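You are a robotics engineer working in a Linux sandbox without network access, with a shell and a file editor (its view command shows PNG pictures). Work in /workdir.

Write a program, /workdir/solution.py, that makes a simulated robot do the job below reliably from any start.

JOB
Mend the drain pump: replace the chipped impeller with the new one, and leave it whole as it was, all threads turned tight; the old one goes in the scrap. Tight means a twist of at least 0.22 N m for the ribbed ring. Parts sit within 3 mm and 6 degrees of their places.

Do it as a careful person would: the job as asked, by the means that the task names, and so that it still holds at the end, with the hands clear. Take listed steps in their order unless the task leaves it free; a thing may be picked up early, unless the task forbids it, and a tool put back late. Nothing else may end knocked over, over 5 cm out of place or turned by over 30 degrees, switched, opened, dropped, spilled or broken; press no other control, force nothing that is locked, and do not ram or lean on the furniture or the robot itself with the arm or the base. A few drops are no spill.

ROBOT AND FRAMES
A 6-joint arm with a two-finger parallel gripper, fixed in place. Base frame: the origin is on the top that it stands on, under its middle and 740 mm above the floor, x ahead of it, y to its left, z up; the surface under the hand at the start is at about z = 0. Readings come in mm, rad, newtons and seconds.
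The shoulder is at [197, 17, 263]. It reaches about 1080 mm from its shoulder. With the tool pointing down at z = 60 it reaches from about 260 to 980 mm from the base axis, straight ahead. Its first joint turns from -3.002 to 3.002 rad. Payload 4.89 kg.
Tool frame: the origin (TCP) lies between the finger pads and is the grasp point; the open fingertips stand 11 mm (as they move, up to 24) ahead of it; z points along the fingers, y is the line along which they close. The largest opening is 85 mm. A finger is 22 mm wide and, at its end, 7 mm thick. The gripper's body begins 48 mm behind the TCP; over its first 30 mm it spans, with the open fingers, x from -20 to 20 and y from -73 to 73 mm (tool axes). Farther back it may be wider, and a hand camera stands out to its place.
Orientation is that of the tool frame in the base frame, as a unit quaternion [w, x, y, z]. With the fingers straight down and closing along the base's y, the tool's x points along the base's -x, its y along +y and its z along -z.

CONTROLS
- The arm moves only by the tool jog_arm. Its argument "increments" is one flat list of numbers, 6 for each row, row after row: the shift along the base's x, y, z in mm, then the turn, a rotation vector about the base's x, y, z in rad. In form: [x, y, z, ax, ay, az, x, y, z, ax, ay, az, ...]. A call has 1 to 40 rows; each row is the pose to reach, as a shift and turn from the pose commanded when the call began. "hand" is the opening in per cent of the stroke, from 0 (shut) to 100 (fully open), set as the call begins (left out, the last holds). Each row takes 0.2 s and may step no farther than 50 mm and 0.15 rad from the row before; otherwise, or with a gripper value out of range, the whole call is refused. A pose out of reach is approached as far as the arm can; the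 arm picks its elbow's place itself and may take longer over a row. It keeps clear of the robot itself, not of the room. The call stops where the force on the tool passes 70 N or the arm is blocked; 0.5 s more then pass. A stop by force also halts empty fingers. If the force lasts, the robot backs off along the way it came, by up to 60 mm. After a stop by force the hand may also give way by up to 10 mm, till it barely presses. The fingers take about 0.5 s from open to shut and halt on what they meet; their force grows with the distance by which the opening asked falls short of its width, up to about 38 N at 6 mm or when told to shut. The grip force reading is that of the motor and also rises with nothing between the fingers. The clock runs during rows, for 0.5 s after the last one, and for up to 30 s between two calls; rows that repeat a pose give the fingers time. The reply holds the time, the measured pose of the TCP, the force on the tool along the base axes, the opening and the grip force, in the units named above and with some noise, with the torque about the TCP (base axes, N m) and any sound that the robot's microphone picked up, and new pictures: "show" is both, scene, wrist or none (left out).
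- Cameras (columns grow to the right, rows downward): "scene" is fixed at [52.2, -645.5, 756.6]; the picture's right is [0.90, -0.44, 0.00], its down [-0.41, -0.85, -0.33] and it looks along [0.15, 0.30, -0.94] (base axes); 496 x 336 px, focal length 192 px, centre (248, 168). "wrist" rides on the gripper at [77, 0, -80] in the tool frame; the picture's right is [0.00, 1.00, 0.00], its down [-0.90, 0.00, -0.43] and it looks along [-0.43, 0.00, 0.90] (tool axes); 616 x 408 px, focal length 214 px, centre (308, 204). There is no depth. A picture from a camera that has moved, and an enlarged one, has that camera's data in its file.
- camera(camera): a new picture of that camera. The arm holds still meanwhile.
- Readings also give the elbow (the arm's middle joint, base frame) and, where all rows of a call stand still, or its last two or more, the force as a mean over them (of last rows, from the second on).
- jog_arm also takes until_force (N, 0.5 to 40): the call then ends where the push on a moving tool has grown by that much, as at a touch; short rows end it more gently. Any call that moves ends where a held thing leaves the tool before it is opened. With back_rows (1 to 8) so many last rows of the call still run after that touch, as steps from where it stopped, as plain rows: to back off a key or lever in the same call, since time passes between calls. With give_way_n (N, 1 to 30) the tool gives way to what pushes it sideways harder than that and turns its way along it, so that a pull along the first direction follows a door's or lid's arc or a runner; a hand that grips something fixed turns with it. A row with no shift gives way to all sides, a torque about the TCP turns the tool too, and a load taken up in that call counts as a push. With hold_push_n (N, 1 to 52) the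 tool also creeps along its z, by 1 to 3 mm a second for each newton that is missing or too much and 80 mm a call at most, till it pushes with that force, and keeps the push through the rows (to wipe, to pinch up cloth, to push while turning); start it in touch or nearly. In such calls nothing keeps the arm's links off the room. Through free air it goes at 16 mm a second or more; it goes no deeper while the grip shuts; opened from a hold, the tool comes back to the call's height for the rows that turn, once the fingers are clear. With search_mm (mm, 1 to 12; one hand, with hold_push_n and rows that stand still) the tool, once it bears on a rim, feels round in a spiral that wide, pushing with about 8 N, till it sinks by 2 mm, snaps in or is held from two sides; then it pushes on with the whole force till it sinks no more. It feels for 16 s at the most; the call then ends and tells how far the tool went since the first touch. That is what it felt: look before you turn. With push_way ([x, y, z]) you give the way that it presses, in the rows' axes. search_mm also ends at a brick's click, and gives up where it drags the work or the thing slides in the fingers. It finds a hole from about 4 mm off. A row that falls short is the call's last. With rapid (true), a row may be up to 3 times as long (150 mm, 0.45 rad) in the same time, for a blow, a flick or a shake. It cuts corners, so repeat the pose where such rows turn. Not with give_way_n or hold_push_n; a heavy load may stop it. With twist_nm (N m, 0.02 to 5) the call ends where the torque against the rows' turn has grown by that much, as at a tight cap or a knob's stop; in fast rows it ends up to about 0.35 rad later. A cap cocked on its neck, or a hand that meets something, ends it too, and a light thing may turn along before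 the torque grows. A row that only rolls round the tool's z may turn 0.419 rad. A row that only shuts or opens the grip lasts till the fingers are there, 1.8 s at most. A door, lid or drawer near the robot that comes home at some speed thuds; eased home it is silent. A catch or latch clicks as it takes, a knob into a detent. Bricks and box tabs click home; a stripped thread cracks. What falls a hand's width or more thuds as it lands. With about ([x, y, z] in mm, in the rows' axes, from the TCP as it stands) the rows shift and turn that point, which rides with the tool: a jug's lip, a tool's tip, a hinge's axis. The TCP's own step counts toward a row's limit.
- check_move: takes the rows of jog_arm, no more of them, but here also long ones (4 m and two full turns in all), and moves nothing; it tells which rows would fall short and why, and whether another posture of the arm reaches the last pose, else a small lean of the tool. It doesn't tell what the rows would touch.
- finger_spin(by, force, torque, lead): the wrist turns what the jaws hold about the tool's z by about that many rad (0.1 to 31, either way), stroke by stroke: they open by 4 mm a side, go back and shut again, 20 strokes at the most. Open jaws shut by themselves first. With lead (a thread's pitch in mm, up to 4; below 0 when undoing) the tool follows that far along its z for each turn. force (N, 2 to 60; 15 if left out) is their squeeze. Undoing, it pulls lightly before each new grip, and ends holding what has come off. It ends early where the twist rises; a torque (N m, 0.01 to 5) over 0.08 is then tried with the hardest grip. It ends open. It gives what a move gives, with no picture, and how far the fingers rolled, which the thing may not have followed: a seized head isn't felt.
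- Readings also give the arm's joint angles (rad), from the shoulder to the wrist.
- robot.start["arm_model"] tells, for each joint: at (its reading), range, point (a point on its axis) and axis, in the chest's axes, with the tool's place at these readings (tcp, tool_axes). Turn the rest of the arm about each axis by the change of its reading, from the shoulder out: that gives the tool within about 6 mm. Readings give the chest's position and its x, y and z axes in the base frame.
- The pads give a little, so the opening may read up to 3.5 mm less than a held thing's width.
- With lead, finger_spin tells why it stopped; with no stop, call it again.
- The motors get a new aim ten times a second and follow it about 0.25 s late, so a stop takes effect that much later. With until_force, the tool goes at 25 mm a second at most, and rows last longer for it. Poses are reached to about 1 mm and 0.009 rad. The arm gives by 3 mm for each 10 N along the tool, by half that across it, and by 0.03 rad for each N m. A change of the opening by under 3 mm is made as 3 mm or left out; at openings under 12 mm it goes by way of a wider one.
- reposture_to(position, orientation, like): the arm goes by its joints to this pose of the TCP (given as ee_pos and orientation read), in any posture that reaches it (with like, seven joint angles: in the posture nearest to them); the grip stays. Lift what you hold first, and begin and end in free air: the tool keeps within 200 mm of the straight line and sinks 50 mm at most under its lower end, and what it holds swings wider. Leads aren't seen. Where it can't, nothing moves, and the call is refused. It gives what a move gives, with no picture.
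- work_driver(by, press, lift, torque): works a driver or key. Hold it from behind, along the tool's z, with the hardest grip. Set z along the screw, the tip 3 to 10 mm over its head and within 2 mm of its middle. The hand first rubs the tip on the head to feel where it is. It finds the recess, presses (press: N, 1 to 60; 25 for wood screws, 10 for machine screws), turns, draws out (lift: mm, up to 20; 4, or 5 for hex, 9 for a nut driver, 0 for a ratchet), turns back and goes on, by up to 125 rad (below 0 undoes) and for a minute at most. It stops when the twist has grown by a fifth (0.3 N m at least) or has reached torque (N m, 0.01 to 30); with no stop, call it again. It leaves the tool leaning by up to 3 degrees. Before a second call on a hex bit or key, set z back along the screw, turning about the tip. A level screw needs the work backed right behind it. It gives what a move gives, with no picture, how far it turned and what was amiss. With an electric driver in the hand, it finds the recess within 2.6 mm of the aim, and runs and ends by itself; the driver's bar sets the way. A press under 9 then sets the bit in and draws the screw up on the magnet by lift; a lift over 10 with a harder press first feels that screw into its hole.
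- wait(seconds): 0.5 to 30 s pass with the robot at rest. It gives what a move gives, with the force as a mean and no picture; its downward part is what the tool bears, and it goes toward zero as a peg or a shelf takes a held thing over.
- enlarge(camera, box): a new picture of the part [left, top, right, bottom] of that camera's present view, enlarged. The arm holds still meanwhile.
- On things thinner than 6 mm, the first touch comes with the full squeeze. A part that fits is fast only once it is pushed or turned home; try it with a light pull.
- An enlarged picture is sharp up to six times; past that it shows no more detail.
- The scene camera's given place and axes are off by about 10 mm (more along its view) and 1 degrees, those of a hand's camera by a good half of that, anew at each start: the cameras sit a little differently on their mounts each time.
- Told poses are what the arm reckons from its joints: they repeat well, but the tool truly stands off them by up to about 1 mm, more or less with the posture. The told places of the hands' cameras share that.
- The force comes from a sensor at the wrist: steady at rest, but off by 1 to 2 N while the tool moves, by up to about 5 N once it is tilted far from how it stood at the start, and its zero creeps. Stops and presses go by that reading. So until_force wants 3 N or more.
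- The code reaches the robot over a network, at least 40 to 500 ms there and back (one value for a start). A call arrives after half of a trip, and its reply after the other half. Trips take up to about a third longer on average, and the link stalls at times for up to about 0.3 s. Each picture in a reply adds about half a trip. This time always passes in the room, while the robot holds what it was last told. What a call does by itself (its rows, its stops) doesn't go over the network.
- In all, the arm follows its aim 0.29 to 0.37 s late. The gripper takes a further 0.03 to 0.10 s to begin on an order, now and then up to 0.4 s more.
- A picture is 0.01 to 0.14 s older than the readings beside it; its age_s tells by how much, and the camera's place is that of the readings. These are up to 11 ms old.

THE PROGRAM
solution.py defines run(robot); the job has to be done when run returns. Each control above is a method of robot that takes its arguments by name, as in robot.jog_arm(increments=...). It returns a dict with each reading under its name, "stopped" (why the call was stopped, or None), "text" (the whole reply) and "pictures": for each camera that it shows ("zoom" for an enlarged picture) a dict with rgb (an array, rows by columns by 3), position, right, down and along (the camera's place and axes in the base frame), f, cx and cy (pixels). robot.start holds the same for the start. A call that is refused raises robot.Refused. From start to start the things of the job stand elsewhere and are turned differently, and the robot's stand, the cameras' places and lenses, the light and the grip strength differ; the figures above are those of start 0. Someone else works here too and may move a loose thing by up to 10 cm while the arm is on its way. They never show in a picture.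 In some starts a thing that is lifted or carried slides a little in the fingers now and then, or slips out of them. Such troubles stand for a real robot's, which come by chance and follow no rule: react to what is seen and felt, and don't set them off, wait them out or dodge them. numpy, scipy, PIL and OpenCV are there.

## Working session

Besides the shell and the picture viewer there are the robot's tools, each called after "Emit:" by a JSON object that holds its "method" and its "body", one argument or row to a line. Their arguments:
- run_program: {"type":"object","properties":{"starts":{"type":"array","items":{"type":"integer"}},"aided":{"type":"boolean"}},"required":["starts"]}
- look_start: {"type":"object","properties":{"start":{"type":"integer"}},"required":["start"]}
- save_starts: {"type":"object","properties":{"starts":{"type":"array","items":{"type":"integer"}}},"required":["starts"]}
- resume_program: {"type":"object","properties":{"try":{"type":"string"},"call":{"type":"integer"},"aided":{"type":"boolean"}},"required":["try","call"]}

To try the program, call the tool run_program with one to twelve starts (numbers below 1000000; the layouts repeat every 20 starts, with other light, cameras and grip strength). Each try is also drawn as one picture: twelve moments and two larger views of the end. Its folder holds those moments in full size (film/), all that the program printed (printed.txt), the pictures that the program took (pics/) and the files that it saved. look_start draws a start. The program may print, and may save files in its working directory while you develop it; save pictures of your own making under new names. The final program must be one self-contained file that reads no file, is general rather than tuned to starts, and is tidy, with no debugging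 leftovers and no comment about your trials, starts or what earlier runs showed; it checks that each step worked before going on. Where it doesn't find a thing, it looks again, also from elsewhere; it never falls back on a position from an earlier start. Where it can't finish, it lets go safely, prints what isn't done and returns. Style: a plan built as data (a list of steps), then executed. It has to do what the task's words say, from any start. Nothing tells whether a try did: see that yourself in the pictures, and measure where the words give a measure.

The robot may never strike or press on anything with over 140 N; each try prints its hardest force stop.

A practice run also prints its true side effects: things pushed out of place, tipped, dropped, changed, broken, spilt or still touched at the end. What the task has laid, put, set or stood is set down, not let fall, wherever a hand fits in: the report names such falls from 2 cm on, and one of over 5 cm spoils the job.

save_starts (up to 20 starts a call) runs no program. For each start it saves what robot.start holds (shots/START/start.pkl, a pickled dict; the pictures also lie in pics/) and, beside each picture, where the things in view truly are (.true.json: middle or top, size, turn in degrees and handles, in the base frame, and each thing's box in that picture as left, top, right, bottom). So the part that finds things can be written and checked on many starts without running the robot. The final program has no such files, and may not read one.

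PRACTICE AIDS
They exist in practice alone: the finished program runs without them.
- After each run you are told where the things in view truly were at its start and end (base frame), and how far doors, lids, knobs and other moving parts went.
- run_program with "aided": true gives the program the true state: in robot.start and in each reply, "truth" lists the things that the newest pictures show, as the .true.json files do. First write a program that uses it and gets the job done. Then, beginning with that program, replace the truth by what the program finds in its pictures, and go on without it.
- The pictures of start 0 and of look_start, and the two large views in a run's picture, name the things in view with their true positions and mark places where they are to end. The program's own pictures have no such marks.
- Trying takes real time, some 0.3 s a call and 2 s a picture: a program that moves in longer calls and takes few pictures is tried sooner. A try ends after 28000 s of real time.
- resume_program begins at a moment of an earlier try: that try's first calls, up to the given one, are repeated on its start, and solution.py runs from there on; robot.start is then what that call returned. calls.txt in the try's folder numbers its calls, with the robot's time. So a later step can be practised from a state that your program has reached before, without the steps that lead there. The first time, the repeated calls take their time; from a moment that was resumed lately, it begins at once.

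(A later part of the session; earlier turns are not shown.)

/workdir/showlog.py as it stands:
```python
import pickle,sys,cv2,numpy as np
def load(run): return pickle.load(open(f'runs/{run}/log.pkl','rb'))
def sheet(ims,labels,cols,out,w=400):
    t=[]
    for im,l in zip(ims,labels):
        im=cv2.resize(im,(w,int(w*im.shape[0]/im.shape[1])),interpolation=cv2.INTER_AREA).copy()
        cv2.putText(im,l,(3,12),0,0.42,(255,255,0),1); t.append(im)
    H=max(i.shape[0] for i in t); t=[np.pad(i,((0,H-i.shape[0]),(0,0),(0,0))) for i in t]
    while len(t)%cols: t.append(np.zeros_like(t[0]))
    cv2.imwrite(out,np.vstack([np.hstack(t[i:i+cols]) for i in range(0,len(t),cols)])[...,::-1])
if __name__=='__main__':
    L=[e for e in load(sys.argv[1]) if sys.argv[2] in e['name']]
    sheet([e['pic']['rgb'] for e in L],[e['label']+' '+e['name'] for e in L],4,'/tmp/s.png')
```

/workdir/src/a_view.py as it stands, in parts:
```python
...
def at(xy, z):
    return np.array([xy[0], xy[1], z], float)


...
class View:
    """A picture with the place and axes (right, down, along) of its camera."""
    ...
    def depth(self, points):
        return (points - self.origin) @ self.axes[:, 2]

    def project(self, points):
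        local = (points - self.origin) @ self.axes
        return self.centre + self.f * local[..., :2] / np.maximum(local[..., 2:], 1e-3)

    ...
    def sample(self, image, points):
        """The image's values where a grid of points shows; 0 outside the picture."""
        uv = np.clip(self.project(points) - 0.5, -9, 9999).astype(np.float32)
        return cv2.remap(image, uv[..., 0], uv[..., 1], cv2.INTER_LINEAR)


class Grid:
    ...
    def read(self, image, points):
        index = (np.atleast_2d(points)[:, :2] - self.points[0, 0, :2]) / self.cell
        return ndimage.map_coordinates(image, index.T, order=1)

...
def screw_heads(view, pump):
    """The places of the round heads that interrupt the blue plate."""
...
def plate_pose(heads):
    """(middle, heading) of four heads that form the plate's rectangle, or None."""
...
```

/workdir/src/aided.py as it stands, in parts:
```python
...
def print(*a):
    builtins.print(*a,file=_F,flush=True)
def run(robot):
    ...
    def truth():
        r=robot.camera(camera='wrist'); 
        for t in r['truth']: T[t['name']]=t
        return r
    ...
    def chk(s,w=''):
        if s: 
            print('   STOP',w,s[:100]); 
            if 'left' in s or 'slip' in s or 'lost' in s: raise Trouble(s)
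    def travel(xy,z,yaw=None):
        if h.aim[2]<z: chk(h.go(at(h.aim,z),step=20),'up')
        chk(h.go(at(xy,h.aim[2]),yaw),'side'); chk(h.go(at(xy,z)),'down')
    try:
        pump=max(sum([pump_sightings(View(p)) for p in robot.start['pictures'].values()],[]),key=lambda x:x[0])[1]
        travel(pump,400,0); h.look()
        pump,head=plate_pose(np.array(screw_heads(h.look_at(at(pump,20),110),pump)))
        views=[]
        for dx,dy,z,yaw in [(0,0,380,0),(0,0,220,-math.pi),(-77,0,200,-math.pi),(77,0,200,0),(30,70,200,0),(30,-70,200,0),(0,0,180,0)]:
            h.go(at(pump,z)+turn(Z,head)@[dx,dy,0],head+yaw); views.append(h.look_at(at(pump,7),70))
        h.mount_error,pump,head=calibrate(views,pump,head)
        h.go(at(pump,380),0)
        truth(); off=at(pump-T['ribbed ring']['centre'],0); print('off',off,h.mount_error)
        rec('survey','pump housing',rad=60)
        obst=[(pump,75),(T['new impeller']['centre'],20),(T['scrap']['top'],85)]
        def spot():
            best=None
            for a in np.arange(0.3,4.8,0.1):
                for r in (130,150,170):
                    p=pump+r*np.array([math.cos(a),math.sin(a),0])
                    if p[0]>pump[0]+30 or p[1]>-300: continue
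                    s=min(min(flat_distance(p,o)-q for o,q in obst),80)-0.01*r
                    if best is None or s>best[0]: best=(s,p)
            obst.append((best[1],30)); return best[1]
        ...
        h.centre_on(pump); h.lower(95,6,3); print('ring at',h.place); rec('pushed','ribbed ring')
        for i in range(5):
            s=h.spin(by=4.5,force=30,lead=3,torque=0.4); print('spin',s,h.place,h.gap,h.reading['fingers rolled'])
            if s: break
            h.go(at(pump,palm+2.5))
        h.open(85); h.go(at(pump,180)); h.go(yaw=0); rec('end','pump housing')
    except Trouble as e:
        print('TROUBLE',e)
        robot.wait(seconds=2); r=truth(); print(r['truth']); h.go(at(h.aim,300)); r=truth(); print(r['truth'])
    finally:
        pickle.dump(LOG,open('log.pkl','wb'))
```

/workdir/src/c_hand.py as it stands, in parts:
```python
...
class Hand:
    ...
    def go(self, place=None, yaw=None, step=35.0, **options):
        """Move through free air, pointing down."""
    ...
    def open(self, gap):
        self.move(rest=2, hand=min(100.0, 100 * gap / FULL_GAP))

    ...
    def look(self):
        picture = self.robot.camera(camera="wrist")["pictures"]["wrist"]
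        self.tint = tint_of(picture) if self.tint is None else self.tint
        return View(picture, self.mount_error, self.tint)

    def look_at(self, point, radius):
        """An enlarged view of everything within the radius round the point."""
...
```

```bash
cd /workdir && python3 - <<'E'
s=open('src/aided.py').read()
s=s.replace("""        travel(pump,400,0); h.look()
        pump,head=plate_pose(np.array(screw_heads(h.look_at(at(pump,20),110),pump)))
""","""        travel(pump,400,0); h.look(); truth(); pump=at(T['ribbed ring']['centre'],0); head=0.0
""")
s=s.replace("if p[0]>pump[0]+30 or p[1]>-300: continue","if p[0]>pump[0]+60 or p[1]>-280 or p[0]<170: continue")
s=s.replace("np.arange(0.3,4.8,0.1)","np.arange(0.3,6.2,0.1)")
s=s.replace("print('   STOP',w,s[:100])","print('   STOP',w,s[:300])")
s=s.replace("robot.wait(seconds=2); r=truth(); print(r['truth']); h.go(at(h.aim,300)); r=truth(); print(r['truth'])","print('tcp',h.place,h.gap); robot.wait(seconds=2); r=truth(); print(r['truth']); h.go(at(h.aim,300)); r=truth(); print(r['truth'])")
open('src/aided.py','w').write(s)
E
cat src/a_view.py src/c_hand.py src/aided.py > solution.py
```

```text
(no output)
```

Emit:
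{"method": "run_program", "body": {
  "starts": [5,6,13,14,15,16,17,18,19,20,21,22],
  "aided": true
}}

```text
start 5: the program ran to its end; ended at 374 s after 211 calls; force stops 0; side effects: none; picture: runs/017_start5/film.png
truly, at the start (base frame, mm): new impeller middle [310.0, -581.0, 12.0], turned -139.0 degrees; pump housing middle [255.0, -400.0, 111.0], turned -90.0 degrees; ribbed ring middle [255.0, -400.0, 76.0], turned -90.0 degrees; scrap top [247.0, -761.0, 4.0], turned -97.0 degrees
truly, at the end (base frame, mm): pump housing middle [255.0, -400.0, 111.0], turned -90.0 degrees; ribbed ring middle [255.0, -400.0, 76.0], turned -157.0 degrees; chipped impeller middle [247.0, -762.0, 16.0], turned -74.0 degrees; scrap top [247.0, -761.0, 4.0], turned -97.0 degrees; drain pump leaflet middle [515.0, -481.0, 133.0], turned -71.0 degrees; scrap tray middle [247.0, -761.0, 13.0], turned -97.0 degrees

start 6: the program ran to its end; ended at 381 s after 209 calls; force stops 0; side effects: none; picture: runs/017_start6/film.png
truly, at the start (base frame, mm): new impeller middle [365.0, -739.0, 12.0], turned 166.0 degrees; pump housing middle [305.0, -600.0, 111.0], turned -90.0 degrees; ribbed ring middle [305.0, -600.0, 76.0], turned -90.0 degrees; drain pump leaflet middle [576.0, -493.0, 133.0], turned -79.0 degrees
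truly, at the end (base frame, mm): pump housing middle [305.0, -600.0, 111.0], turned -90.0 degrees; ribbed ring middle [305.0, -600.0, 76.0], turned -155.0 degrees; chipped impeller middle [284.0, -883.0, 16.0], turned -90.0 degrees; scrap top [284.0, -884.0, 4.0], turned -90.0 degrees; drain pump leaflet middle [576.0, -493.0, 133.0], turned -79.0 degrees; scrap tray middle [284.0, -884.0, 13.0], turned -90.0 degrees

start 13: the program ran to its end; ended at 363 s after 207 calls; force stops 0; side effects: none; picture: runs/017_start13/film.png
truly, at the start (base frame, mm): new impeller middle [392.0, -487.0, 12.0], turned 10.0 degrees; pump housing middle [305.0, -500.0, 111.0], turned -90.0 degrees; ribbed ring middle [305.0, -500.0, 76.0], turned -90.0 degrees; scrap top [204.0, -740.0, 4.0], turned -130.0 degrees
truly, at the end (base frame, mm): pump housing middle [305.0, -500.0, 111.0], turned -88.0 degrees; ribbed ring middle [305.0, -500.0, 82.0], turned -19.0 degrees; chipped impeller middle [204.0, -741.0, 16.0], turned -90.0 degrees; scrap top [204.0, -740.0, 4.0], turned -130.0 degrees; scrap tray middle [204.0, -740.0, 13.0], turned -130.0 degrees; drain pump leaflet middle [643.0, -562.0, 133.0], turned -93.0 degrees

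start 14: the program ran to its end; ended at 374 s after 213 calls; force stops 0; side effects: none; picture: runs/017_start14/film.png
truly, at the start (base frame, mm): new impeller middle [287.0, -562.0, 12.0], turned -59.0 degrees; pump housing middle [255.0, -450.0, 111.0], turned -90.0 degrees; ribbed ring middle [255.0, -450.0, 76.0], turned -90.0 degrees; scrap top [196.0, -718.0, 4.0], turned -51.0 degrees; scrap tray middle [196.0, -718.0, 13.0], turned -51.0 degrees
truly, at the end (base frame, mm): pump housing middle [255.0, -450.0, 111.0], turned -90.0 degrees; ribbed ring middle [255.0, -450.0, 76.0], turned -153.0 degrees; chipped impeller middle [196.0, -717.0, 16.0], turned -90.0 degrees; scrap top [196.0, -718.0, 4.0], turned -51.0 degrees; drain pump leaflet middle [487.0, -543.0, 133.0], turned -105.0 degrees; scrap tray middle [196.0, -718.0, 13.0], turned -51.0 degrees

start 15: the program ran to its end; ended at 339 s after 218 calls; force stops 0; side effects: none; picture: runs/017_start15/film.png
truly, at the start (base frame, mm): new impeller middle [143.0, -657.0, 12.0], turned 141.0 degrees; pump housing middle [255.0, -600.0, 111.0], turned -90.0 degrees; ribbed ring middle [255.0, -600.0, 76.0], turned -90.0 degrees; scrap top [104.0, -826.0, 4.0], turned -146.0 degrees; scrap tray middle [104.0, -826.0, 13.0], turned -146.0 degrees
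truly, at the end (base frame, mm): pump housing middle [255.0, -600.0, 111.0], turned -90.0 degrees; ribbed ring middle [255.0, -600.0, 76.0], turned -154.0 degrees; chipped impeller middle [104.0, -826.0, 16.0], turned -90.0 degrees; scrap top [104.0, -826.0, 4.0], turned -146.0 degrees; drain pump leaflet middle [475.0, -578.0, 133.0], turned -106.0 degrees; scrap tray middle [104.0, -826.0, 13.0], turned -146.0 degrees

start 16: the program ran to its end; ended at 174 s after 89 calls; force stops 0; side effects: none; picture: runs/017_start16/film.png
truly, at the start (base frame, mm): new impeller middle [103.0, -763.0, 12.0], turned -179.0 degrees; pump housing middle [205.0, -600.0, 111.0], turned -90.0 degrees; ribbed ring middle [205.0, -600.0, 76.0], turned -90.0 degrees; scrap top [246.0, -842.0, 4.0], turned -114.0 degrees
truly, at the end (base frame, mm): new impeller middle [103.0, -763.0, 12.0], turned -179.0 degrees; pump housing middle [175.0, -473.0, 33.0], turned -90.0 degrees; ribbed ring middle [250.0, -436.0, 10.0], turned -147.0 degrees; chipped impeller middle [205.0, -600.0, 103.0], turned -92.0 degrees; scrap top [246.0, -842.0, 4.0], turned -114.0 degrees; drain pump leaflet middle [493.0, -706.0, 133.0], turned -98.0 degrees; scrap tray middle [246.0, -842.0, 13.0], turned -114.0 degrees

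start 17: the program ran to its end; ended at 297 s after 203 calls; force stops 0; side effects: none; picture: runs/017_start17/film.png
truly, at the start (base frame, mm): new impeller middle [109.0, -587.0, 12.0], turned 133.0 degrees; pump housing middle [255.0, -500.0, 111.0], turned -90.0 degrees; ribbed ring middle [255.0, -500.0, 76.0], turned -90.0 degrees; scrap top [306.0, -844.0, 4.0], turned -99.0 degrees
truly, at the end (base frame, mm): pump housing middle [255.0, -500.0, 111.0], turned -98.0 degrees; ribbed ring middle [255.0, -500.0, 82.0], turned -15.0 degrees; chipped impeller middle [306.0, -845.0, 16.0], turned -103.0 degrees; scrap top [306.0, -844.0, 4.0], turned -99.0 degrees; drain pump leaflet middle [487.0, -482.0, 133.0], turned -73.0 degrees; scrap tray middle [306.0, -844.0, 13.0], turned -99.0 degrees

start 18: the program ran to its end; ended at 271 s after 206 calls; force stops 0; side effects: none; picture: runs/017_start18/film.png
truly, at the start (base frame, mm): pump housing middle [255.0, -500.0, 111.0], turned -90.0 degrees; ribbed ring middle [255.0, -500.0, 76.0], turned -90.0 degrees
truly, at the end (base frame, mm): pump housing middle [255.0, -500.0, 111.0], turned -90.0 degrees; ribbed ring middle [255.0, -500.0, 82.0], turned -18.0 degrees; chipped impeller middle [246.0, -740.0, 16.0], turned -90.0 degrees; scrap top [246.0, -741.0, 4.0], turned 125.0 degrees; drain pump leaflet middle [522.0, -412.0, 133.0], turned -85.0 degrees; scrap tray middle [246.0, -741.0, 13.0], turned 125.0 degrees

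start 19: the program ran to its end; ended at 407 s after 216 calls; force stops 0; side effects: none; picture: runs/017_start19/film.png
truly, at the start (base frame, mm): new impeller middle [292.0, -641.0, 12.0], turned 18.0 degrees; pump housing middle [205.0, -500.0, 111.0], turned -90.0 degrees; ribbed ring middle [205.0, -500.0, 76.0], turned -90.0 degrees; scrap top [150.0, -706.0, 4.0], turned 84.0 degrees; scrap tray middle [150.0, -706.0, 13.0], turned 84.0 degrees
truly, at the end (base frame, mm): pump housing middle [205.0, -500.0, 111.0], turned -93.0 degrees; ribbed ring middle [205.0, -500.0, 76.0], turned -154.0 degrees; chipped impeller middle [150.0, -706.0, 16.0], turned -90.0 degrees; scrap top [150.0, -706.0, 4.0], turned 84.0 degrees; scrap tray middle [150.0, -706.0, 13.0], turned 84.0 degrees; drain pump leaflet middle [515.0, -612.0, 133.0], turned -105.0 degrees

start 20: the program ran to its end; ended at 317 s after 210 calls; force stops 0; side effects: none; picture: runs/017_start20/film.png
truly, at the start (base frame, mm): new impeller middle [295.0, -825.0, 12.0], turned -141.0 degrees; pump housing middle [255.0, -600.0, 111.0], turned -90.0 degrees; ribbed ring middle [255.0, -600.0, 76.0], turned -90.0 degrees; scrap top [161.0, -838.0, 4.0], turned -97.0 degrees; drain pump leaflet middle [516.0, -635.0, 133.0], turned -78.0 degrees
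truly, at the end (base frame, mm): pump housing middle [255.0, -600.0, 111.0], turned -95.0 degrees; ribbed ring middle [255.0, -600.0, 76.0], turned -154.0 degrees; chipped impeller middle [160.0, -838.0, 16.0], turned -90.0 degrees; scrap top [161.0, -838.0, 4.0], turned -97.0 degrees; drain pump leaflet middle [516.0, -635.0, 133.0], turned -78.0 degrees; scrap tray middle [161.0, -838.0, 13.0], turned -97.0 degrees

start 21: the program ran to its end; ended at 383 s after 210 calls; force stops 0; side effects: none; picture: runs/017_start21/film.png
truly, at the start (base frame, mm): new impeller middle [198.0, -656.0, 12.0], turned 72.0 degrees; pump housing middle [305.0, -550.0, 111.0], turned -90.0 degrees; ribbed ring middle [305.0, -550.0, 76.0], turned -90.0 degrees; scrap top [353.0, -783.0, 4.0], turned -91.0 degrees
truly, at the end (base frame, mm): pump housing middle [305.0, -550.0, 111.0], turned -90.0 degrees; ribbed ring middle [305.0, -550.0, 76.0], turned -156.0 degrees; chipped impeller middle [353.0, -783.0, 16.0], turned -90.0 degrees; scrap top [353.0, -783.0, 4.0], turned -91.0 degrees; scrap tray middle [353.0, -783.0, 13.0], turned -91.0 degrees; drain pump leaflet middle [580.0, -674.0, 133.0], turned -103.0 degrees

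start 22: the program ran to its end; ended at 370 s after 219 calls; force stops 0; side effects: none; picture: runs/017_start22/film.png
truly, at the start (base frame, mm): pump housing middle [205.0, -550.0, 111.0], turned -90.0 degrees; ribbed ring middle [205.0, -550.0, 76.0], turned -90.0 degrees; scrap top [209.0, -831.0, 4.0], turned -121.0 degrees
truly, at the end (base frame, mm): pump housing middle [205.0, -549.0, 111.0], turned -92.0 degrees; ribbed ring middle [205.0, -550.0, 76.0], turned -155.0 degrees; chipped impeller middle [209.0, -830.0, 16.0], turned -90.0 degrees; scrap top [209.0, -831.0, 4.0], turned -121.0 degrees; drain pump leaflet middle [503.0, -517.0, 133.0], turned -75.0 degrees; scrap tray middle [209.0, -831.0, 13.0], turned -121.0 degrees
```

```bash
cd /workdir && cat > anom.py <<'E'
import sys,glob,re,numpy as np
for d in sorted(glob.glob(f'runs/{sys.argv[1]}_*')):
    prev=None; print('==',d)
    for l in open(d+'/dev.txt'):
        m=re.match(r'\s*(\d+) (\w+) (\w+ \w+) (\w+) c \[(.*?)\] rel \[(.*?)\] yaw (\S+) tilt (\S+) gap (\S+)',l)
        if not m:
            if re.search('MOVED|STOP|TROUBLE|nothing|tcp|^\[',l): print('   ',l[:700].rstrip())
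            continue
        rel=np.array(m[6].split(),float); cur=(m[2],m[3],rel,float(m[7]),m[8],m[5],m[9])
        if prev and prev[1]==cur[1] and cur[0] in('lifted','carried','down','over','pushed'):
            dy=abs(cur[3]-prev[3]); dy=0 if dy>30 else dy
            if np.abs(rel-prev[2]).max()>1.7+(1 if cur[0]=='pushed' else 0) or dy>2 or float(cur[4])>1: print('   ',prev[0],'->',cur[0],cur[1],prev[2],rel,prev[3],cur[3],'tilt',cur[4],'gap',cur[6])
        prev=cur
E
python3 anom.py 017
```

```text
== runs/017_start13
    gripped -> lifted chipped impeller [ 0.1 -0.2 25.5] [-0.2 -0.3 28.9] -90.0 -90.0 tilt 0 gap 14.0
    spin the grip shut on nothing [ 305.1 -500.5  122.4] 41.7 4.014
== runs/017_start14
== runs/017_start15
    carried -> down ribbed ring [-0.5 -0.  19.4] [ 0.1  0.2 13.1] -148.0 -146.0 tilt 0 gap 56.8
    MOVED
== runs/017_start16
       STOP  stopped in row 3: the held thing left the tool; the commanded pose is now the measured one
    TROUBLE stopped in row 3: the held thing left the tool; the commanded pose is now the measured one
    tcp [ 204.2 -600.3  141.4] 0.0
    [{'name': 'new impeller', 'centre': [103.0, -763.0, 12.0], 'size': [32.0, 32.0, 24.0], 'yaw': -179.0, 'tilt': 0, 'foot_top_z': [0.0, 24.0]}, {'name': 'pump housing', 'centre': [175.0, -473.0, 33.0], 'size': [49.0, 49.0, 66.0], 'yaw': -90.0, 'tilt': 0, 'foot_top_z': [0.0, 66.0]}, {'name': 'ribbed ring', 'centre': [250.0, -436.0, 10.0], 'size': [58.0, 58.0, 20.0], 'yaw': -147.0, 'tilt': 0, 'foot_top_z': [0.0, 20.0]}, {'name': 'chipped impeller', 'centre': [205.0, -600.0, 103.0], 'size': [32.0, 32.0, 24.0], 'yaw': -92.0, 'tilt': 3, 'foot_top_z': [90.0, 116.0]}, {'name': 'scrap', 'top': [246.0, -842.0, 4.0], 'size': [134.0, 94.0], 'yaw': -114.0}, {'name': 'scrap tray', 'centre': [246.0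, -842.0,
    [{'name': 'new impeller', 'centre': [103.0, -763.0, 12.0], 'size': [32.0, 32.0, 24.0], 'yaw': -179.0, 'tilt': 0, 'foot_top_z': [0.0, 24.0]}, {'name': 'pump housing', 'centre': [175.0, -473.0, 33.0], 'size': [49.0, 49.0, 66.0], 'yaw': -90.0, 'tilt': 0, 'foot_top_z': [0.0, 66.0]}, {'name': 'ribbed ring', 'centre': [250.0, -436.0, 10.0], 'size': [58.0, 58.0, 20.0], 'yaw': -147.0, 'tilt': 0, 'foot_top_z': [0.0, 20.0]}, {'name': 'chipped impeller', 'centre': [205.0, -600.0, 103.0], 'size': [32.0, 32.0, 24.0], 'yaw': -92.0, 'tilt': 3, 'foot_top_z': [90.0, 116.0]}, {'name': 'scrap', 'top': [246.0, -842.0, 4.0], 'size': [134.0, 94.0], 'yaw': -114.0}, {'name': 'drain pump leaflet', 'centre': [493.0,
== runs/017_start17
    lifted -> carried pump housing [ 0.  -1.  -1.3] [ 0.3 -0.2 -1.1] -90.0 -96.0 tilt 0 gap 41.6
    lifted -> carried chipped impeller [-0.2 -0.8 26. ] [-0.1 -1.3 24.8] -90.0 -103.0 tilt 0 gap 13.7
    spin the grip shut on nothing [ 255.3 -500.2  122.7] 41.9 4.014
== runs/017_start18
    spin the grip shut on nothing [ 254.3 -499.4  121.6] 41.7 4.014
== runs/017_start19
    MOVED
== runs/017_start20
    lifted -> carried pump housing [ 0.5  0.4 -1.1] [-0.3  0.3 -1.1] -90.0 -95.0 tilt 0 gap 41.6
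== runs/017_start21
== runs/017_start22
    MOVED
== runs/017_start5
    lifted -> carried chipped impeller [-0.1 -0.5 25.7] [-0.3 -0.2 25.1] -90.0 -74.0 tilt 0 gap 13.7
== runs/017_start6/workdir/anom.py:7: SyntaxWarning: invalid escape sequence '\['
  if re.search('MOVED|STOP|TROUBLE|nothing|tcp|^\[',l): print('   ',l[:700].rstrip())
```

```bash
cd /workdir && tail -8 runs/017_start16/dev.txt | cut -c1-200; for s in 13 17 18; do grep -A2 "carried ribbed" runs/017_start$s/dev.txt | tail -3;  grep "fitted pump" runs/017_start$s/dev.txt; head -1 runs/017_start$s/dev.txt | cut -c1-40; done
```

```text
  148 down pump housing seen c [ 174.3 -473.    33. ] rel [ 0.5 -0.1 -0.6] yaw -90.0 tilt 0 gap 42.0
  157 hover chipped impeller seen c [ 204.3 -600.    96. ] rel [ 0.2  0.2 63.8] yaw -90.0 tilt 0 gap 34.8
  161 gripped chipped impeller seen c [ 204.3 -600.    96. ] rel [ 0.3  0.4 25.7] yaw -90.0 tilt 0 gap 14.0
   STOP  stopped in row 3: the held thing left the tool; the commanded pose is now the measured one
TROUBLE stopped in row 3: the held thing left the tool; the commanded pose is now the measured one
tcp [ 204.2 -600.3  141.4] 0.0
[{'name': 'new impeller', 'centre': [103.0, -763.0, 12.0], 'size': [32.0, 32.0, 24.0], 'yaw': -179.0, 'tilt': 0, 'foot_top_z': [0.0, 24.0]}, {'name': 'pump housing', 'centre': [175.0, -473.0, 33.0], '
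[{'name': 'new impeller', 'centre': [103.0, -763.0, 12.0], 'size': [32.0, 32.0, 24.0], 'yaw': -179.0, 'tilt': 0, 'foot_top_z': [0.0, 24.0]}, {'name': 'pump housing', 'centre': [175.0, -473.0, 33.0], '
  322 carried ribbed ring seen c [ 305.8 -501.3  166. ] rel [-0.1 -0.8 19. ] yaw -148.0 tilt 0 gap 57.1
ring at [ 304.9 -500.6  127. ]
  333 pushed ribbed ring seen c [ 304.8 -501.3  108. ] rel [ 0.2 -0.6 19. ] yaw -148.0 tilt 0 gap 57.1
  299 fitted pump housing seen c [ 304.8 -499.3  111. ] rel [ 1.1  1.1 68.8] yaw -90.0 tilt 0 gap 70.0
off [-0.20692841 -0.27058437  0.        
  260 carried ribbed ring seen c [ 256.4 -501.9  166. ] rel [-1.  -0.6 18.9] yaw -147.0 tilt 0 gap 56.9
ring at [ 255.6 -500.8  126.3]
  269 pushed ribbed ring seen c [ 256.4 -501.9  107. ] rel [-0.7 -1.1 19.3] yaw -147.0 tilt 0 gap 56.9
  243 fitted pump housing seen c [ 255.4 -500.9  111. ] rel [ 0.1 -0.1 69.1] yaw -97.0 tilt 0 gap 70.7
off [ 0.39572225 -0.89632473  0.        
  236 carried ribbed ring seen c [ 253.9 -498.8  166. ] rel [-0.3  0.6 19.3] yaw -148.0 tilt 0 gap 57.1
ring at [ 254.6 -500.3  126.7]
  244 pushed ribbed ring seen c [ 253.9 -499.8  107. ] rel [ 0.7  0.5 19.7] yaw -148.0 tilt 0 gap 57.1
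  221 fitted pump housing seen c [ 254.9 -499.8  111. ] rel [-1.  -0.4 69.3] yaw -90.0 tilt 0 gap 70.0
off [-1.11165182  0.19504293  0.        
```

Emit:
{"method": "run_program", "body": {
  "starts": [23,24,25,26,27,28,29,30,31,32,33,34],
  "aided": true
}}

```text
start 23: the program ran to its end; ended at 340 s after 210 calls; force stops 0; side effects: none; picture: runs/018_start23/film.png
truly, at the start (base frame, mm): new impeller middle [149.0, -558.0, 12.0], turned 122.0 degrees; pump housing middle [255.0, -500.0, 111.0], turned -90.0 degrees; ribbed ring middle [255.0, -500.0, 76.0], turned -90.0 degrees; scrap top [119.0, -666.0, 4.0], turned -165.0 degrees; scrap tray middle [119.0, -666.0, 13.0], turned -165.0 degrees
truly, at the end (base frame, mm): pump housing middle [255.0, -499.0, 111.0], turned -90.0 degrees; ribbed ring middle [255.0, -500.0, 76.0], turned -155.0 degrees; chipped impeller middle [119.0, -665.0, 16.0], turned -90.0 degrees; scrap top [119.0, -666.0, 4.0], turned -165.0 degrees; scrap tray middle [119.0, -666.0, 13.0], turned -165.0 degrees; drain pump leaflet middle [534.0, -632.0, 133.0], turned -69.0 degrees

start 24: the program ran to its end; ended at 373 s after 212 calls; force stops 0; side effects: none; picture: runs/018_start24/film.png
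truly, at the start (base frame, mm): new impeller middle [215.0, -543.0, 12.0], turned 112.0 degrees; pump housing middle [305.0, -450.0, 111.0], turned -90.0 degrees; ribbed ring middle [305.0, -450.0, 76.0], turned -90.0 degrees; scrap top [355.0, -724.0, 4.0], turned 14.0 degrees
truly, at the end (base frame, mm): pump housing middle [305.0, -451.0, 111.0], turned -90.0 degrees; ribbed ring middle [305.0, -450.0, 76.0], turned -152.0 degrees; chipped impeller middle [355.0, -724.0, 16.0], turned -90.0 degrees; scrap top [355.0, -724.0, 4.0], turned 14.0 degrees; drain pump leaflet middle [551.0, -381.0, 133.0], turned -72.0 degrees; scrap tray middle [355.0, -724.0, 13.0], turned 14.0 degrees

start 25: the program ran to its end; ended at 341 s after 210 calls; force stops 0; side effects: none; picture: runs/018_start25/film.png
truly, at the start (base frame, mm): new impeller middle [310.0, -581.0, 12.0], turned -139.0 degrees; pump housing middle [255.0, -400.0, 111.0], turned -90.0 degrees; ribbed ring middle [255.0, -400.0, 76.0], turned -90.0 degrees; scrap top [247.0, -761.0, 4.0], turned -97.0 degrees; drain pump leaflet middle [515.0, -481.0, 133.0], turned -71.0 degrees
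truly, at the end (base frame, mm): pump housing middle [255.0, -400.0, 111.0], turned -90.0 degrees; ribbed ring middle [255.0, -400.0, 76.0], turned -155.0 degrees; chipped impeller middle [247.0, -761.0, 16.0], turned -90.0 degrees; scrap top [247.0, -761.0, 4.0], turned -97.0 degrees; drain pump leaflet middle [515.0, -481.0, 133.0], turned -71.0 degrees; scrap tray middle [247.0, -761.0, 13.0], turned -97.0 degrees

start 26: the program ran to its end; ended at 347 s after 227 calls; force stops 0; side effects: none; picture: runs/018_start26/film.png
truly, at the start (base frame, mm): new impeller middle [365.0, -739.0, 12.0], turned 166.0 degrees; pump housing middle [305.0, -600.0, 111.0], turned -90.0 degrees; ribbed ring middle [305.0, -600.0, 76.0], turned -90.0 degrees; scrap top [284.0, -884.0, 4.0], turned -90.0 degrees
truly, at the end (base frame, mm): pump housing middle [305.0, -600.0, 111.0], turned -90.0 degrees; ribbed ring middle [305.0, -600.0, 76.0], turned -155.0 degrees; chipped impeller middle [284.0, -885.0, 16.0], turned -90.0 degrees; scrap top [284.0, -884.0, 4.0], turned -90.0 degrees; drain pump leaflet middle [576.0, -493.0, 133.0], turned -79.0 degrees; scrap tray middle [284.0, -884.0, 13.0], turned -90.0 degrees

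start 27: the program ran to its end; ended at 331 s after 210 calls; force stops 0; side effects: none; picture: runs/018_start27/film.png
truly, at the start (base frame, mm): new impeller middle [320.0, -348.0, 12.0], turned 179.0 degrees; pump housing middle [255.0, -450.0, 111.0], turned -90.0 degrees; ribbed ring middle [255.0, -450.0, 76.0], turned -90.0 degrees; scrap top [214.0, -785.0, 4.0], turned -90.0 degrees
truly, at the end (base frame, mm): pump housing middle [255.0, -450.0, 111.0], turned -93.0 degrees; ribbed ring middle [255.0, -450.0, 82.0], turned -16.0 degrees; chipped impeller middle [214.0, -784.0, 16.0], turned -90.0 degrees; scrap top [214.0, -785.0, 4.0], turned -90.0 degrees; drain pump leaflet middle [502.0, -441.0, 133.0], turned -95.0 degrees; scrap tray middle [214.0, -785.0, 13.0], turned -90.0 degrees

start 28: the program ran to its end; ended at 347 s after 211 calls; force stops 0; side effects: none; picture: runs/018_start28/film.png
truly, at the start (base frame, mm): new impeller middle [238.0, -632.0, 12.0], turned -29.0 degrees; pump housing middle [305.0, -500.0, 111.0], turned -90.0 degrees; ribbed ring middle [305.0, -500.0, 76.0], turned -90.0 degrees; scrap top [311.0, -762.0, 4.0], turned -98.0 degrees
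truly, at the end (base frame, mm): pump housing middle [306.0, -500.0, 111.0], turned -90.0 degrees; ribbed ring middle [305.0, -500.0, 76.0], turned -154.0 degrees; chipped impeller middle [311.0, -761.0, 16.0], turned -90.0 degrees; scrap top [311.0, -762.0, 4.0], turned -98.0 degrees; drain pump leaflet middle [575.0, -602.0, 133.0], turned -110.0 degrees; scrap tray middle [311.0, -762.0, 13.0], turned -98.0 degrees

start 29: the program ran to its end; ended at 327 s after 221 calls; force stops 0; side effects: none; picture: runs/018_start29/film.png
truly, at the start (base frame, mm): new impeller middle [278.0, -713.0, 12.0], turned -153.0 degrees; pump housing middle [255.0, -550.0, 111.0], turned -90.0 degrees; ribbed ring middle [255.0, -550.0, 76.0], turned -90.0 degrees; scrap top [263.0, -884.0, 4.0], turned -94.0 degrees
truly, at the end (base frame, mm): pump housing middle [255.0, -550.0, 111.0], turned -90.0 degrees; ribbed ring middle [255.0, -550.0, 76.0], turned 178.0 degrees; chipped impeller middle [263.0, -884.0, 16.0], turned -90.0 degrees; scrap top [263.0, -884.0, 4.0], turned -94.0 degrees; drain pump leaflet middle [538.0, -668.0, 133.0], turned -104.0 degrees; scrap tray middle [263.0, -884.0, 13.0], turned -94.0 degrees

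start 30: the program ran to its end; ended at 333 s after 209 calls; force stops 0; side effects: none; picture: runs/018_start30/film.png
truly, at the start (base frame, mm): new impeller middle [157.0, -589.0, 12.0], turned -3.0 degrees; pump housing middle [305.0, -450.0, 111.0], turned -90.0 degrees; ribbed ring middle [305.0, -450.0, 76.0], turned -90.0 degrees; scrap top [236.0, -790.0, 4.0], turned -83.0 degrees; drain pump leaflet middle [564.0, -441.0, 133.0], turned -80.0 degrees
truly, at the end (base frame, mm): pump housing middle [305.0, -451.0, 111.0], turned -90.0 degrees; ribbed ring middle [305.0, -450.0, 76.0], turned -153.0 degrees; chipped impeller middle [236.0, -791.0, 16.0], turned -90.0 degrees; scrap top [236.0, -790.0, 4.0], turned -83.0 degrees; drain pump leaflet middle [564.0, -441.0, 133.0], turned -80.0 degrees; scrap tray middle [236.0, -790.0, 13.0], turned -83.0 degrees

start 31: the program ran to its end; ended at 354 s after 215 calls; force stops 0; side effects: none; picture: runs/018_start31/film.png
truly, at the start (base frame, mm): new impeller middle [426.0, -552.0, 12.0], turned 150.0 degrees; pump housing middle [305.0, -500.0, 111.0], turned -90.0 degrees; ribbed ring middle [305.0, -500.0, 76.0], turned -90.0 degrees; scrap top [362.0, -854.0, 4.0], turned -68.0 degrees; drain pump leaflet middle [594.0, -531.0, 133.0], turned -85.0 degrees
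truly, at the end (base frame, mm): pump housing middle [305.0, -500.0, 111.0], turned -82.0 degrees; ribbed ring middle [305.0, -500.0, 76.0], turned -29.0 degrees; chipped impeller middle [362.0, -856.0, 16.0], turned -90.0 degrees; scrap top [362.0, -854.0, 4.0], turned -68.0 degrees; drain pump leaflet middle [594.0, -531.0, 133.0], turned -85.0 degrees; scrap tray middle [362.0, -854.0, 13.0], turned -68.0 degrees

start 32: the program ran to its end; ended at 319 s after 211 calls; force stops 0; side effects: none; picture: runs/018_start32/film.png
truly, at the start (base frame, mm): new impeller middle [205.0, -536.0, 12.0], turned -145.0 degrees; pump housing middle [305.0, -550.0, 111.0], turned -90.0 degrees; ribbed ring middle [305.0, -550.0, 76.0], turned -90.0 degrees; scrap top [261.0, -769.0, 4.0], turned -26.0 degrees; drain pump leaflet middle [660.0, -578.0, 133.0], turned -89.0 degrees
truly, at the end (base frame, mm): pump housing middle [305.0, -550.0, 111.0], turned -90.0 degrees; ribbed ring middle [305.0, -550.0, 76.0], turned -155.0 degrees; chipped impeller middle [261.0, -769.0, 16.0], turned -90.0 degrees; scrap top [261.0, -769.0, 4.0], turned -26.0 degrees; scrap tray middle [261.0, -769.0, 13.0], turned -26.0 degrees; drain pump leaflet middle [660.0, -578.0, 133.0], turned -89.0 degrees

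start 33: the program ran to its end; ended at 372 s after 213 calls; force stops 0; side effects: none; picture: runs/018_start33/film.png
truly, at the start (base frame, mm): new impeller middle [392.0, -487.0, 12.0], turned 10.0 degrees; pump housing middle [305.0, -500.0, 111.0], turned -90.0 degrees; ribbed ring middle [305.0, -500.0, 76.0], turned -90.0 degrees; scrap top [204.0, -740.0, 4.0], turned -130.0 degrees; scrap tray middle [204.0, -740.0, 13.0], turned -130.0 degrees
truly, at the end (base frame, mm): pump housing middle [305.0, -500.0, 111.0], turned -97.0 degrees; ribbed ring middle [305.0, -500.0, 76.0], turned -27.0 degrees; chipped impeller middle [204.0, -740.0, 16.0], turned -90.0 degrees; scrap top [204.0, -740.0, 4.0], turned -130.0 degrees; scrap tray middle [204.0, -740.0, 13.0], turned -130.0 degrees; drain pump leaflet middle [643.0, -562.0, 133.0], turned -93.0 degrees

start 34: the program ran to its end; ended at 334 s after 209 calls; force stops 0; side effects: none; picture: runs/018_start34/film.png
truly, at the start (base frame, mm): new impeller middle [287.0, -562.0, 12.0], turned -59.0 degrees; pump housing middle [255.0, -450.0, 111.0], turned -90.0 degrees; ribbed ring middle [255.0, -450.0, 76.0], turned -90.0 degrees; scrap top [196.0, -718.0, 4.0], turned -51.0 degrees
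truly, at the end (base frame, mm): pump housing middle [255.0, -450.0, 111.0], turned -106.0 degrees; ribbed ring middle [255.0, -450.0, 76.0], turned -151.0 degrees; chipped impeller middle [196.0, -719.0, 16.0], turned -99.0 degrees; scrap top [196.0, -718.0, 4.0], turned -51.0 degrees; drain pump leaflet middle [487.0, -543.0, 133.0], turned -105.0 degrees; scrap tray middle [196.0, -718.0, 13.0], turned -51.0 degrees
```

```bash
cd /workdir && python3 -W ignore anom.py 018 | cut -c1-900
```

```text
== runs/018_start23
== runs/018_start24
== runs/018_start25
    gripped -> lifted chipped impeller [-0.1 -0.  26.2] [-0.1 -0.3 26. ] -90.0 -90.0 tilt 2 gap 14.0
    lifted -> carried chipped impeller [-0.1 -0.3 26. ] [-0.1 -0.1 26.9] -90.0 -90.0 tilt 2 gap 14.0
== runs/018_start26
    MOVED
== runs/018_start27
    MOVED
    spin the grip shut on nothing [ 254.3 -449.2  121.2] 42.2 4.014
== runs/018_start28
== runs/018_start29
    MOVED
== runs/018_start30
    lifted -> carried ribbed ring [ 0.9 -0.1 18.9] [ 0.5 -0.7 12.6] -88.0 -146.0 tilt 0 gap 56.9
    lifted -> carried new impeller [ 0.8 -0.9 26.3] [ 0.5 -0.3 25.7] -3.0 -8.0 tilt 0 gap 13.9
    over -> pushed new impeller [ 1.1 -1.3 26.3] [ 0.7 -0.2 24.1] -8.0 -13.0 tilt 1 gap 13.7
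== runs/018_start31
== runs/018_start32
    lifted -> carried ribbed ring [ 0.7  1.2 18.5] [ 0.8  0.5 13.2] -89.0 -146.0 tilt 0 gap 56.8
== runs/018_start33
    lifted -> carried pump housing [-0.2  0.5 -1.5] [ 0.2 -0.2 -1.8] -90.0 -97.0 tilt 0 gap 41.5
== runs/018_start34
    lifted -> carried ribbed ring [ 1.1 -0.5 17.5] [ 0.2 -0.5 10.9] -88.0 -146.0 tilt 0 gap 56.8
    gripped -> lifted chipped impeller [-0.  -0.2 26.4] [ 0.4  0.  30.9] -90.0 -90.0 tilt 1 gap 14.0
    lifted -> carried chipped impeller [ 0.4  0.  30.9] [ 0.1 -0.6 31.4] -90.0 -99.0 tilt 0 gap 13.5
    lifted -> carried ribbed ring [-0.  -0.8 19. ] [ 0.2 -0.4 14.8] -146.0 -146.0 tilt 0 gap 56.8
```

```bash
cd /workdir && cat > dims.py <<'E'
import glob,pickle,sys
exec(open('src/a_view.py').read())
from showlog import sheet
runs=sorted(glob.glob('runs/01[578]_*'))[::3]
def tensor(view,sig):
    im=cv2.GaussianBlur(np.log(view.rgb+0.04),(0,0),sig)
    gy,gx=np.gradient(im,axis=(0,1)); 
    return np.stack([(gx*gx).mean(2),(gx*gy).mean(2),(gy*gy).mean(2)],-1)*sig**2
def get(name,labels,z0,first=True):
    out=[]
    for r in runs:
        L=pickle.load(open(r+'/log.pkl','rb')); seen=set()
        for e in L:
            if e['name']==name and e['label'] in labels and e['label'] not in seen:
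                seen.add(e['label'])
                c=np.array(e['truth']['centre'])+e['off']
                v=View(e['pic'],e['me'],e['tint']); p=at(c,z0)
                if z0 is None: p=c
                out.append((v,p,v.f/v.depth(p),e))
    return out
def score(V,J,par,half):
    cx,cy,r,z=par; a=np.linspace(0,2*np.pi,90,endpoint=False); n=np.c_[np.cos(a),np.sin(a),0*a]; s=0
    for (v,p,sc,e),j in zip(V,J):
        P=p+[cx,cy,z]+r*n; t=np.cross(Z,n)
        d=v.project(P+0.1*t)-v.project(P); d/=np.linalg.norm(d,axis=1,keepdims=True)
        T=v.sample(j,P[None])[0]; g=np.sqrt(np.maximum(T[:,0]*d[:,1]**2-2*T[:,1]*d[:,0]*d[:,1]+T[:,2]*d[:,0]**2,0))
        w=((v.origin-P)*n).sum(1)>0 if half else np.ones(len(a))
        s+=(w*g/(g+0.05)).sum()/w.sum()
    return s/len(V)
def fit(V,circles):
    Js={s:[tensor(v,max(0.8,s*sc)) for v,p,sc,e in V] for s in (0.5,0.2)}
    res=[]
    for name,par,half,free in circles:
        par=np.array(par,float)
        for s in (0.5,0.2):
            def f(x):
                q=par.copy(); q[free]=x; return -score(V,Js[s],q,half)
            x0=par[free]; r=minimize(f,x0,method='Nelder-Mead',options=dict(initial_simplex=np.vstack([x0,x0+np.eye(len(x0))*s]),xatol=0.02,fatol=1e-4)); par[free]=r.x
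        print(name,np.round(par,2),round(-r.fun,3)); res.append(par)
    return res
def draw(V,res,out):
    ims=[]
    for v,p,sc,e in V[:6]:
        im=v.picture['rgb'].copy()
        for cx,cy,r,z in res:
            a=np.linspace(0,2*np.pi,40); P=p+[cx,cy,z]+r*np.c_[np.cos(a),np.sin(a),0*a]
            for u in v.project(P): cv2.circle(im,(int(u[0]),int(u[1])),1,(0,255,255),-1)
        ims.append(im)
    sheet(ims,['']*len(ims),3,out,w=560)
if __name__=='__main__':
    V=get('pump housing',['survey','hover','gripped'],78)
    A=[0,1,2,3];R=[2,3]
    res=fit(V,[('bigout',(0,6.5,10,66),0,A),('bigin',(0,6.5,7.5,66),0,A),('smout',(0,-13,6,60),0,A),('smin',(0,-13,4,60),0,A),('top',(0,0,21,41),1,R)])
    V2=[x for x in V if x[3]['label']!='survey']
    draw(V,res,'/tmp/s1.png')
E
python3 dims.py
```

```text
bigout [ 1.14  5.25  8.99 63.71] 0.566
bigin [ 1.14  5.26  8.98 63.71] 0.566
smout [ -4.18 -13.74   4.17  62.81] 0.395
smin [ -1.34 -12.9    4.24  59.24] 0.483
top [ 0.    0.   21.51 37.14] 0.414
```

View /tmp/s1.png

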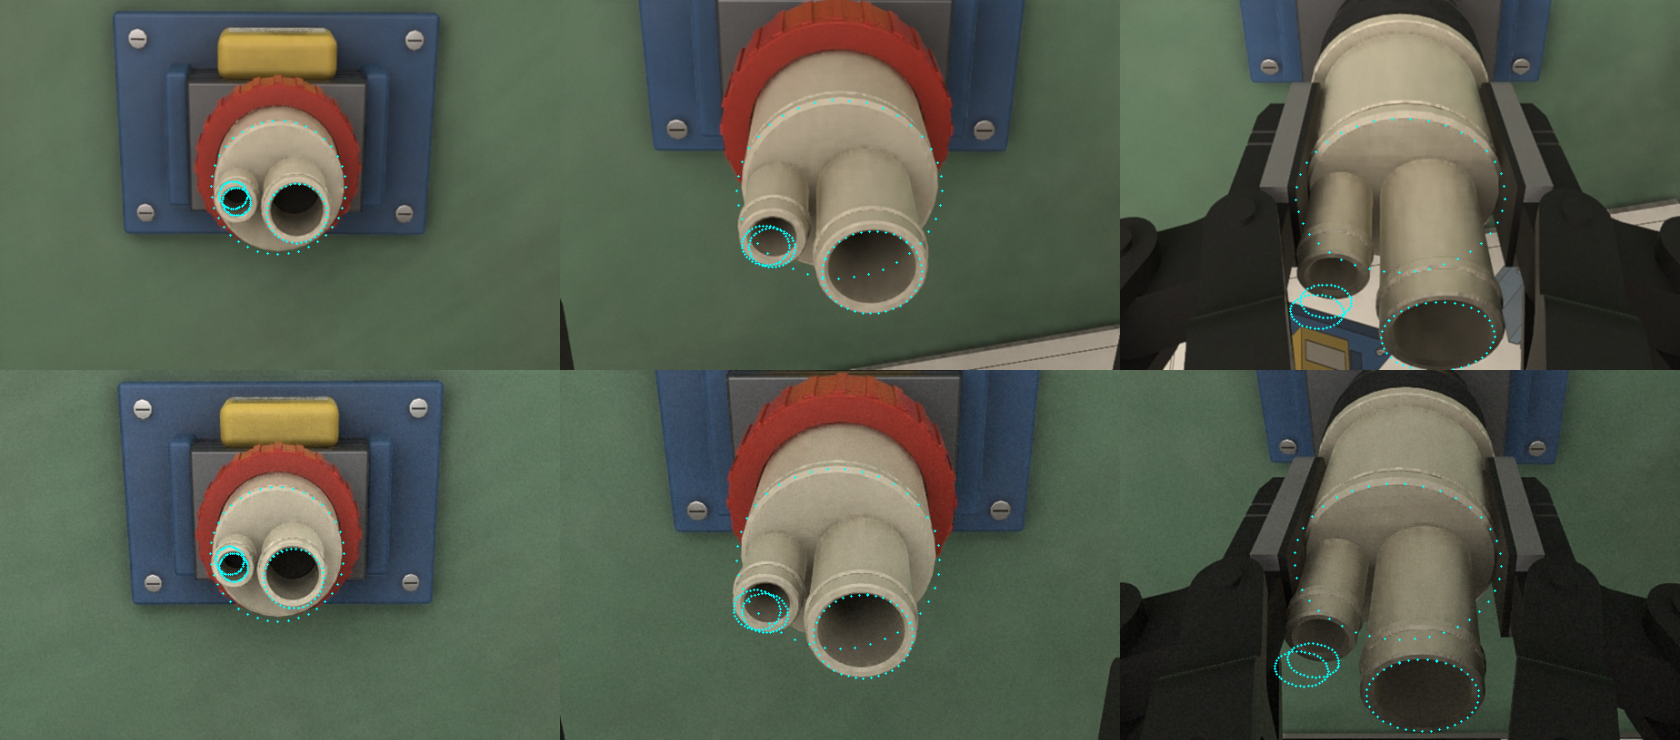

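```bash
cd /workdir && cat > dims2.py <<'E'
from dims import *
def scan(V,J,cy,rs,zs,half,top=6):
    M=np.array([[score(V,J,(0,cy,r,z),half) for r in rs] for z in zs])
    pk=(M==ndimage.maximum_filter(M,3)); idx=sorted(np.argwhere(pk).tolist(),key=lambda i:-M[i[0],i[1]])[:top]
    return [(round(float(rs[j]),2),round(float(zs[i]),2),round(float(M[i,j]),2)) for i,j in idx]
V=get('pump housing',['hover','gripped'],78)[:12]+get('pump housing',['survey'],78)[:4]
J=[tensor(v,max(0.8,0.2*sc)) for v,p,sc,e in V]
for cy in (5,5.5,6): print('big',cy,scan(V,J,cy,np.arange(7,11.5,.25),np.arange(64,67.6,.5),0,3))
for cy in (-13.5,-13,-12.5): print('small',cy,scan(V,J,cy,np.arange(3,7,.25),np.arange(52,59,.5),0,3))
print('body',scan(V,J,0,np.arange(19,22.5,.25),np.arange(33,42,.5),0,4),scan(V,J,0,np.arange(19,22.5,.25),np.arange(33,42,.5),1,6))
V=[x for x in V if x[3]['label']=='gripped']; J=[tensor(v,max(0.8,0.2*sc)) for v,p,sc,e in V]
print('flange',scan(V,J,0,np.arange(23,25.5,.25),np.arange(-1,6,.5),1,5))
E
python3 dims2.py
```

```text
big 5 [(8.0, 64.0, 0.53), (9.75, 64.0, 0.51)]
big 5.5 [(8.25, 64.0, 0.49), (9.0, 64.5, 0.48)]
big 6 [(8.75, 64.0, 0.5), (10.5, 64.0, 0.31)]
small -13.5 [(4.5, 53.5, 0.63), (6.5, 53.5, 0.53), (3.25, 58.5, 0.35)]
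small -13 [(4.5, 53.5, 0.64), (6.25, 54.0, 0.51), (5.5, 54.5, 0.47)]
small -12.5 [(5.5, 54.5, 0.54), (4.25, 53.5, 0.51), (6.75, 53.5, 0.39)]
body [(21.0, 34.0, 0.47), (20.75, 36.5, 0.37), (22.0, 41.0, 0.28)] [(21.25, 34.5, 0.5), (21.75, 37.5, 0.4), (20.0, 35.0, 0.29)]
flange [(24.75, -1.0, 0.78), (25.0, 2.5, 0.52), (23.5, 5.5, 0.22)]
```

```bash
cd /workdir && cat > dims2.py <<'E'
from dims import *
A=[0,1,2,3];R=[2,3]
V=get('pump housing',['hover','gripped','survey'],78)
res=fit(V,[('bigout',(0,5,9.9,64),0,A),('bigin',(0,5,8,64),0,A),('smout',(0,-13.2,6.3,53.5),0,A),('smin',(0,-13.2,4.5,53.5),0,A),('top',(0,0,21,34),0,R)])
draw(V,res,'/tmp/s1.png')
V=get('chipped impeller',['hover','gripped'],84)+get('new impeller',['fitted'],84)
res=fit(V,[('hub',(0,0,7,22.5),0,A),('bore',(0,0,3.2,22.5),0,A),('disc',(0,0,16,0),1,R)])
draw(V[:3]+V[-3:],res,'/tmp/s2.png')
V=get('ribbed ring',['hover'],66)
V=get('pump housing',['hover','survey'],66)
res=fit(V,[('ringout',(0,0,28,18.5),1,R),('ringin',(0,0,22,18.5),1,R),('bot',(0,0,28.5,-1),1,R)])
E
python3 dims2.py; python3 -c "
import cv2,numpy as np
cv2.imwrite('/tmp/s.png',np.vstack([cv2.imread('/tmp/s1.png')[:370],cv2.imread('/tmp/s2.png')]))"
```

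```text
bigout [ 1.15  5.26  8.99 63.71] 0.566
bigin [-6.000e-02  5.010e+00  7.880e+00  6.363e+01] 0.648
smout [  1.19 -13.06   5.48  53.62] 0.571
smin [-2.000e-02 -1.320e+01  4.390e+00  5.356e+01] 0.677
top [ 0.    0.   21.04 34.12] 0.476
hub [ 0.   -0.12  6.97 21.61] 0.581
bore [-0.29 -0.07  3.22 22.23] 0.694
disc [ 0.    0.   15.73 -1.59] 0.774
ringout [ 0.    0.   29.01 20.66] 0.438
ringin [ 0.    0.   21.17 18.55] 0.704
bot [ 0.    0.   28.64  0.22] 0.566
```

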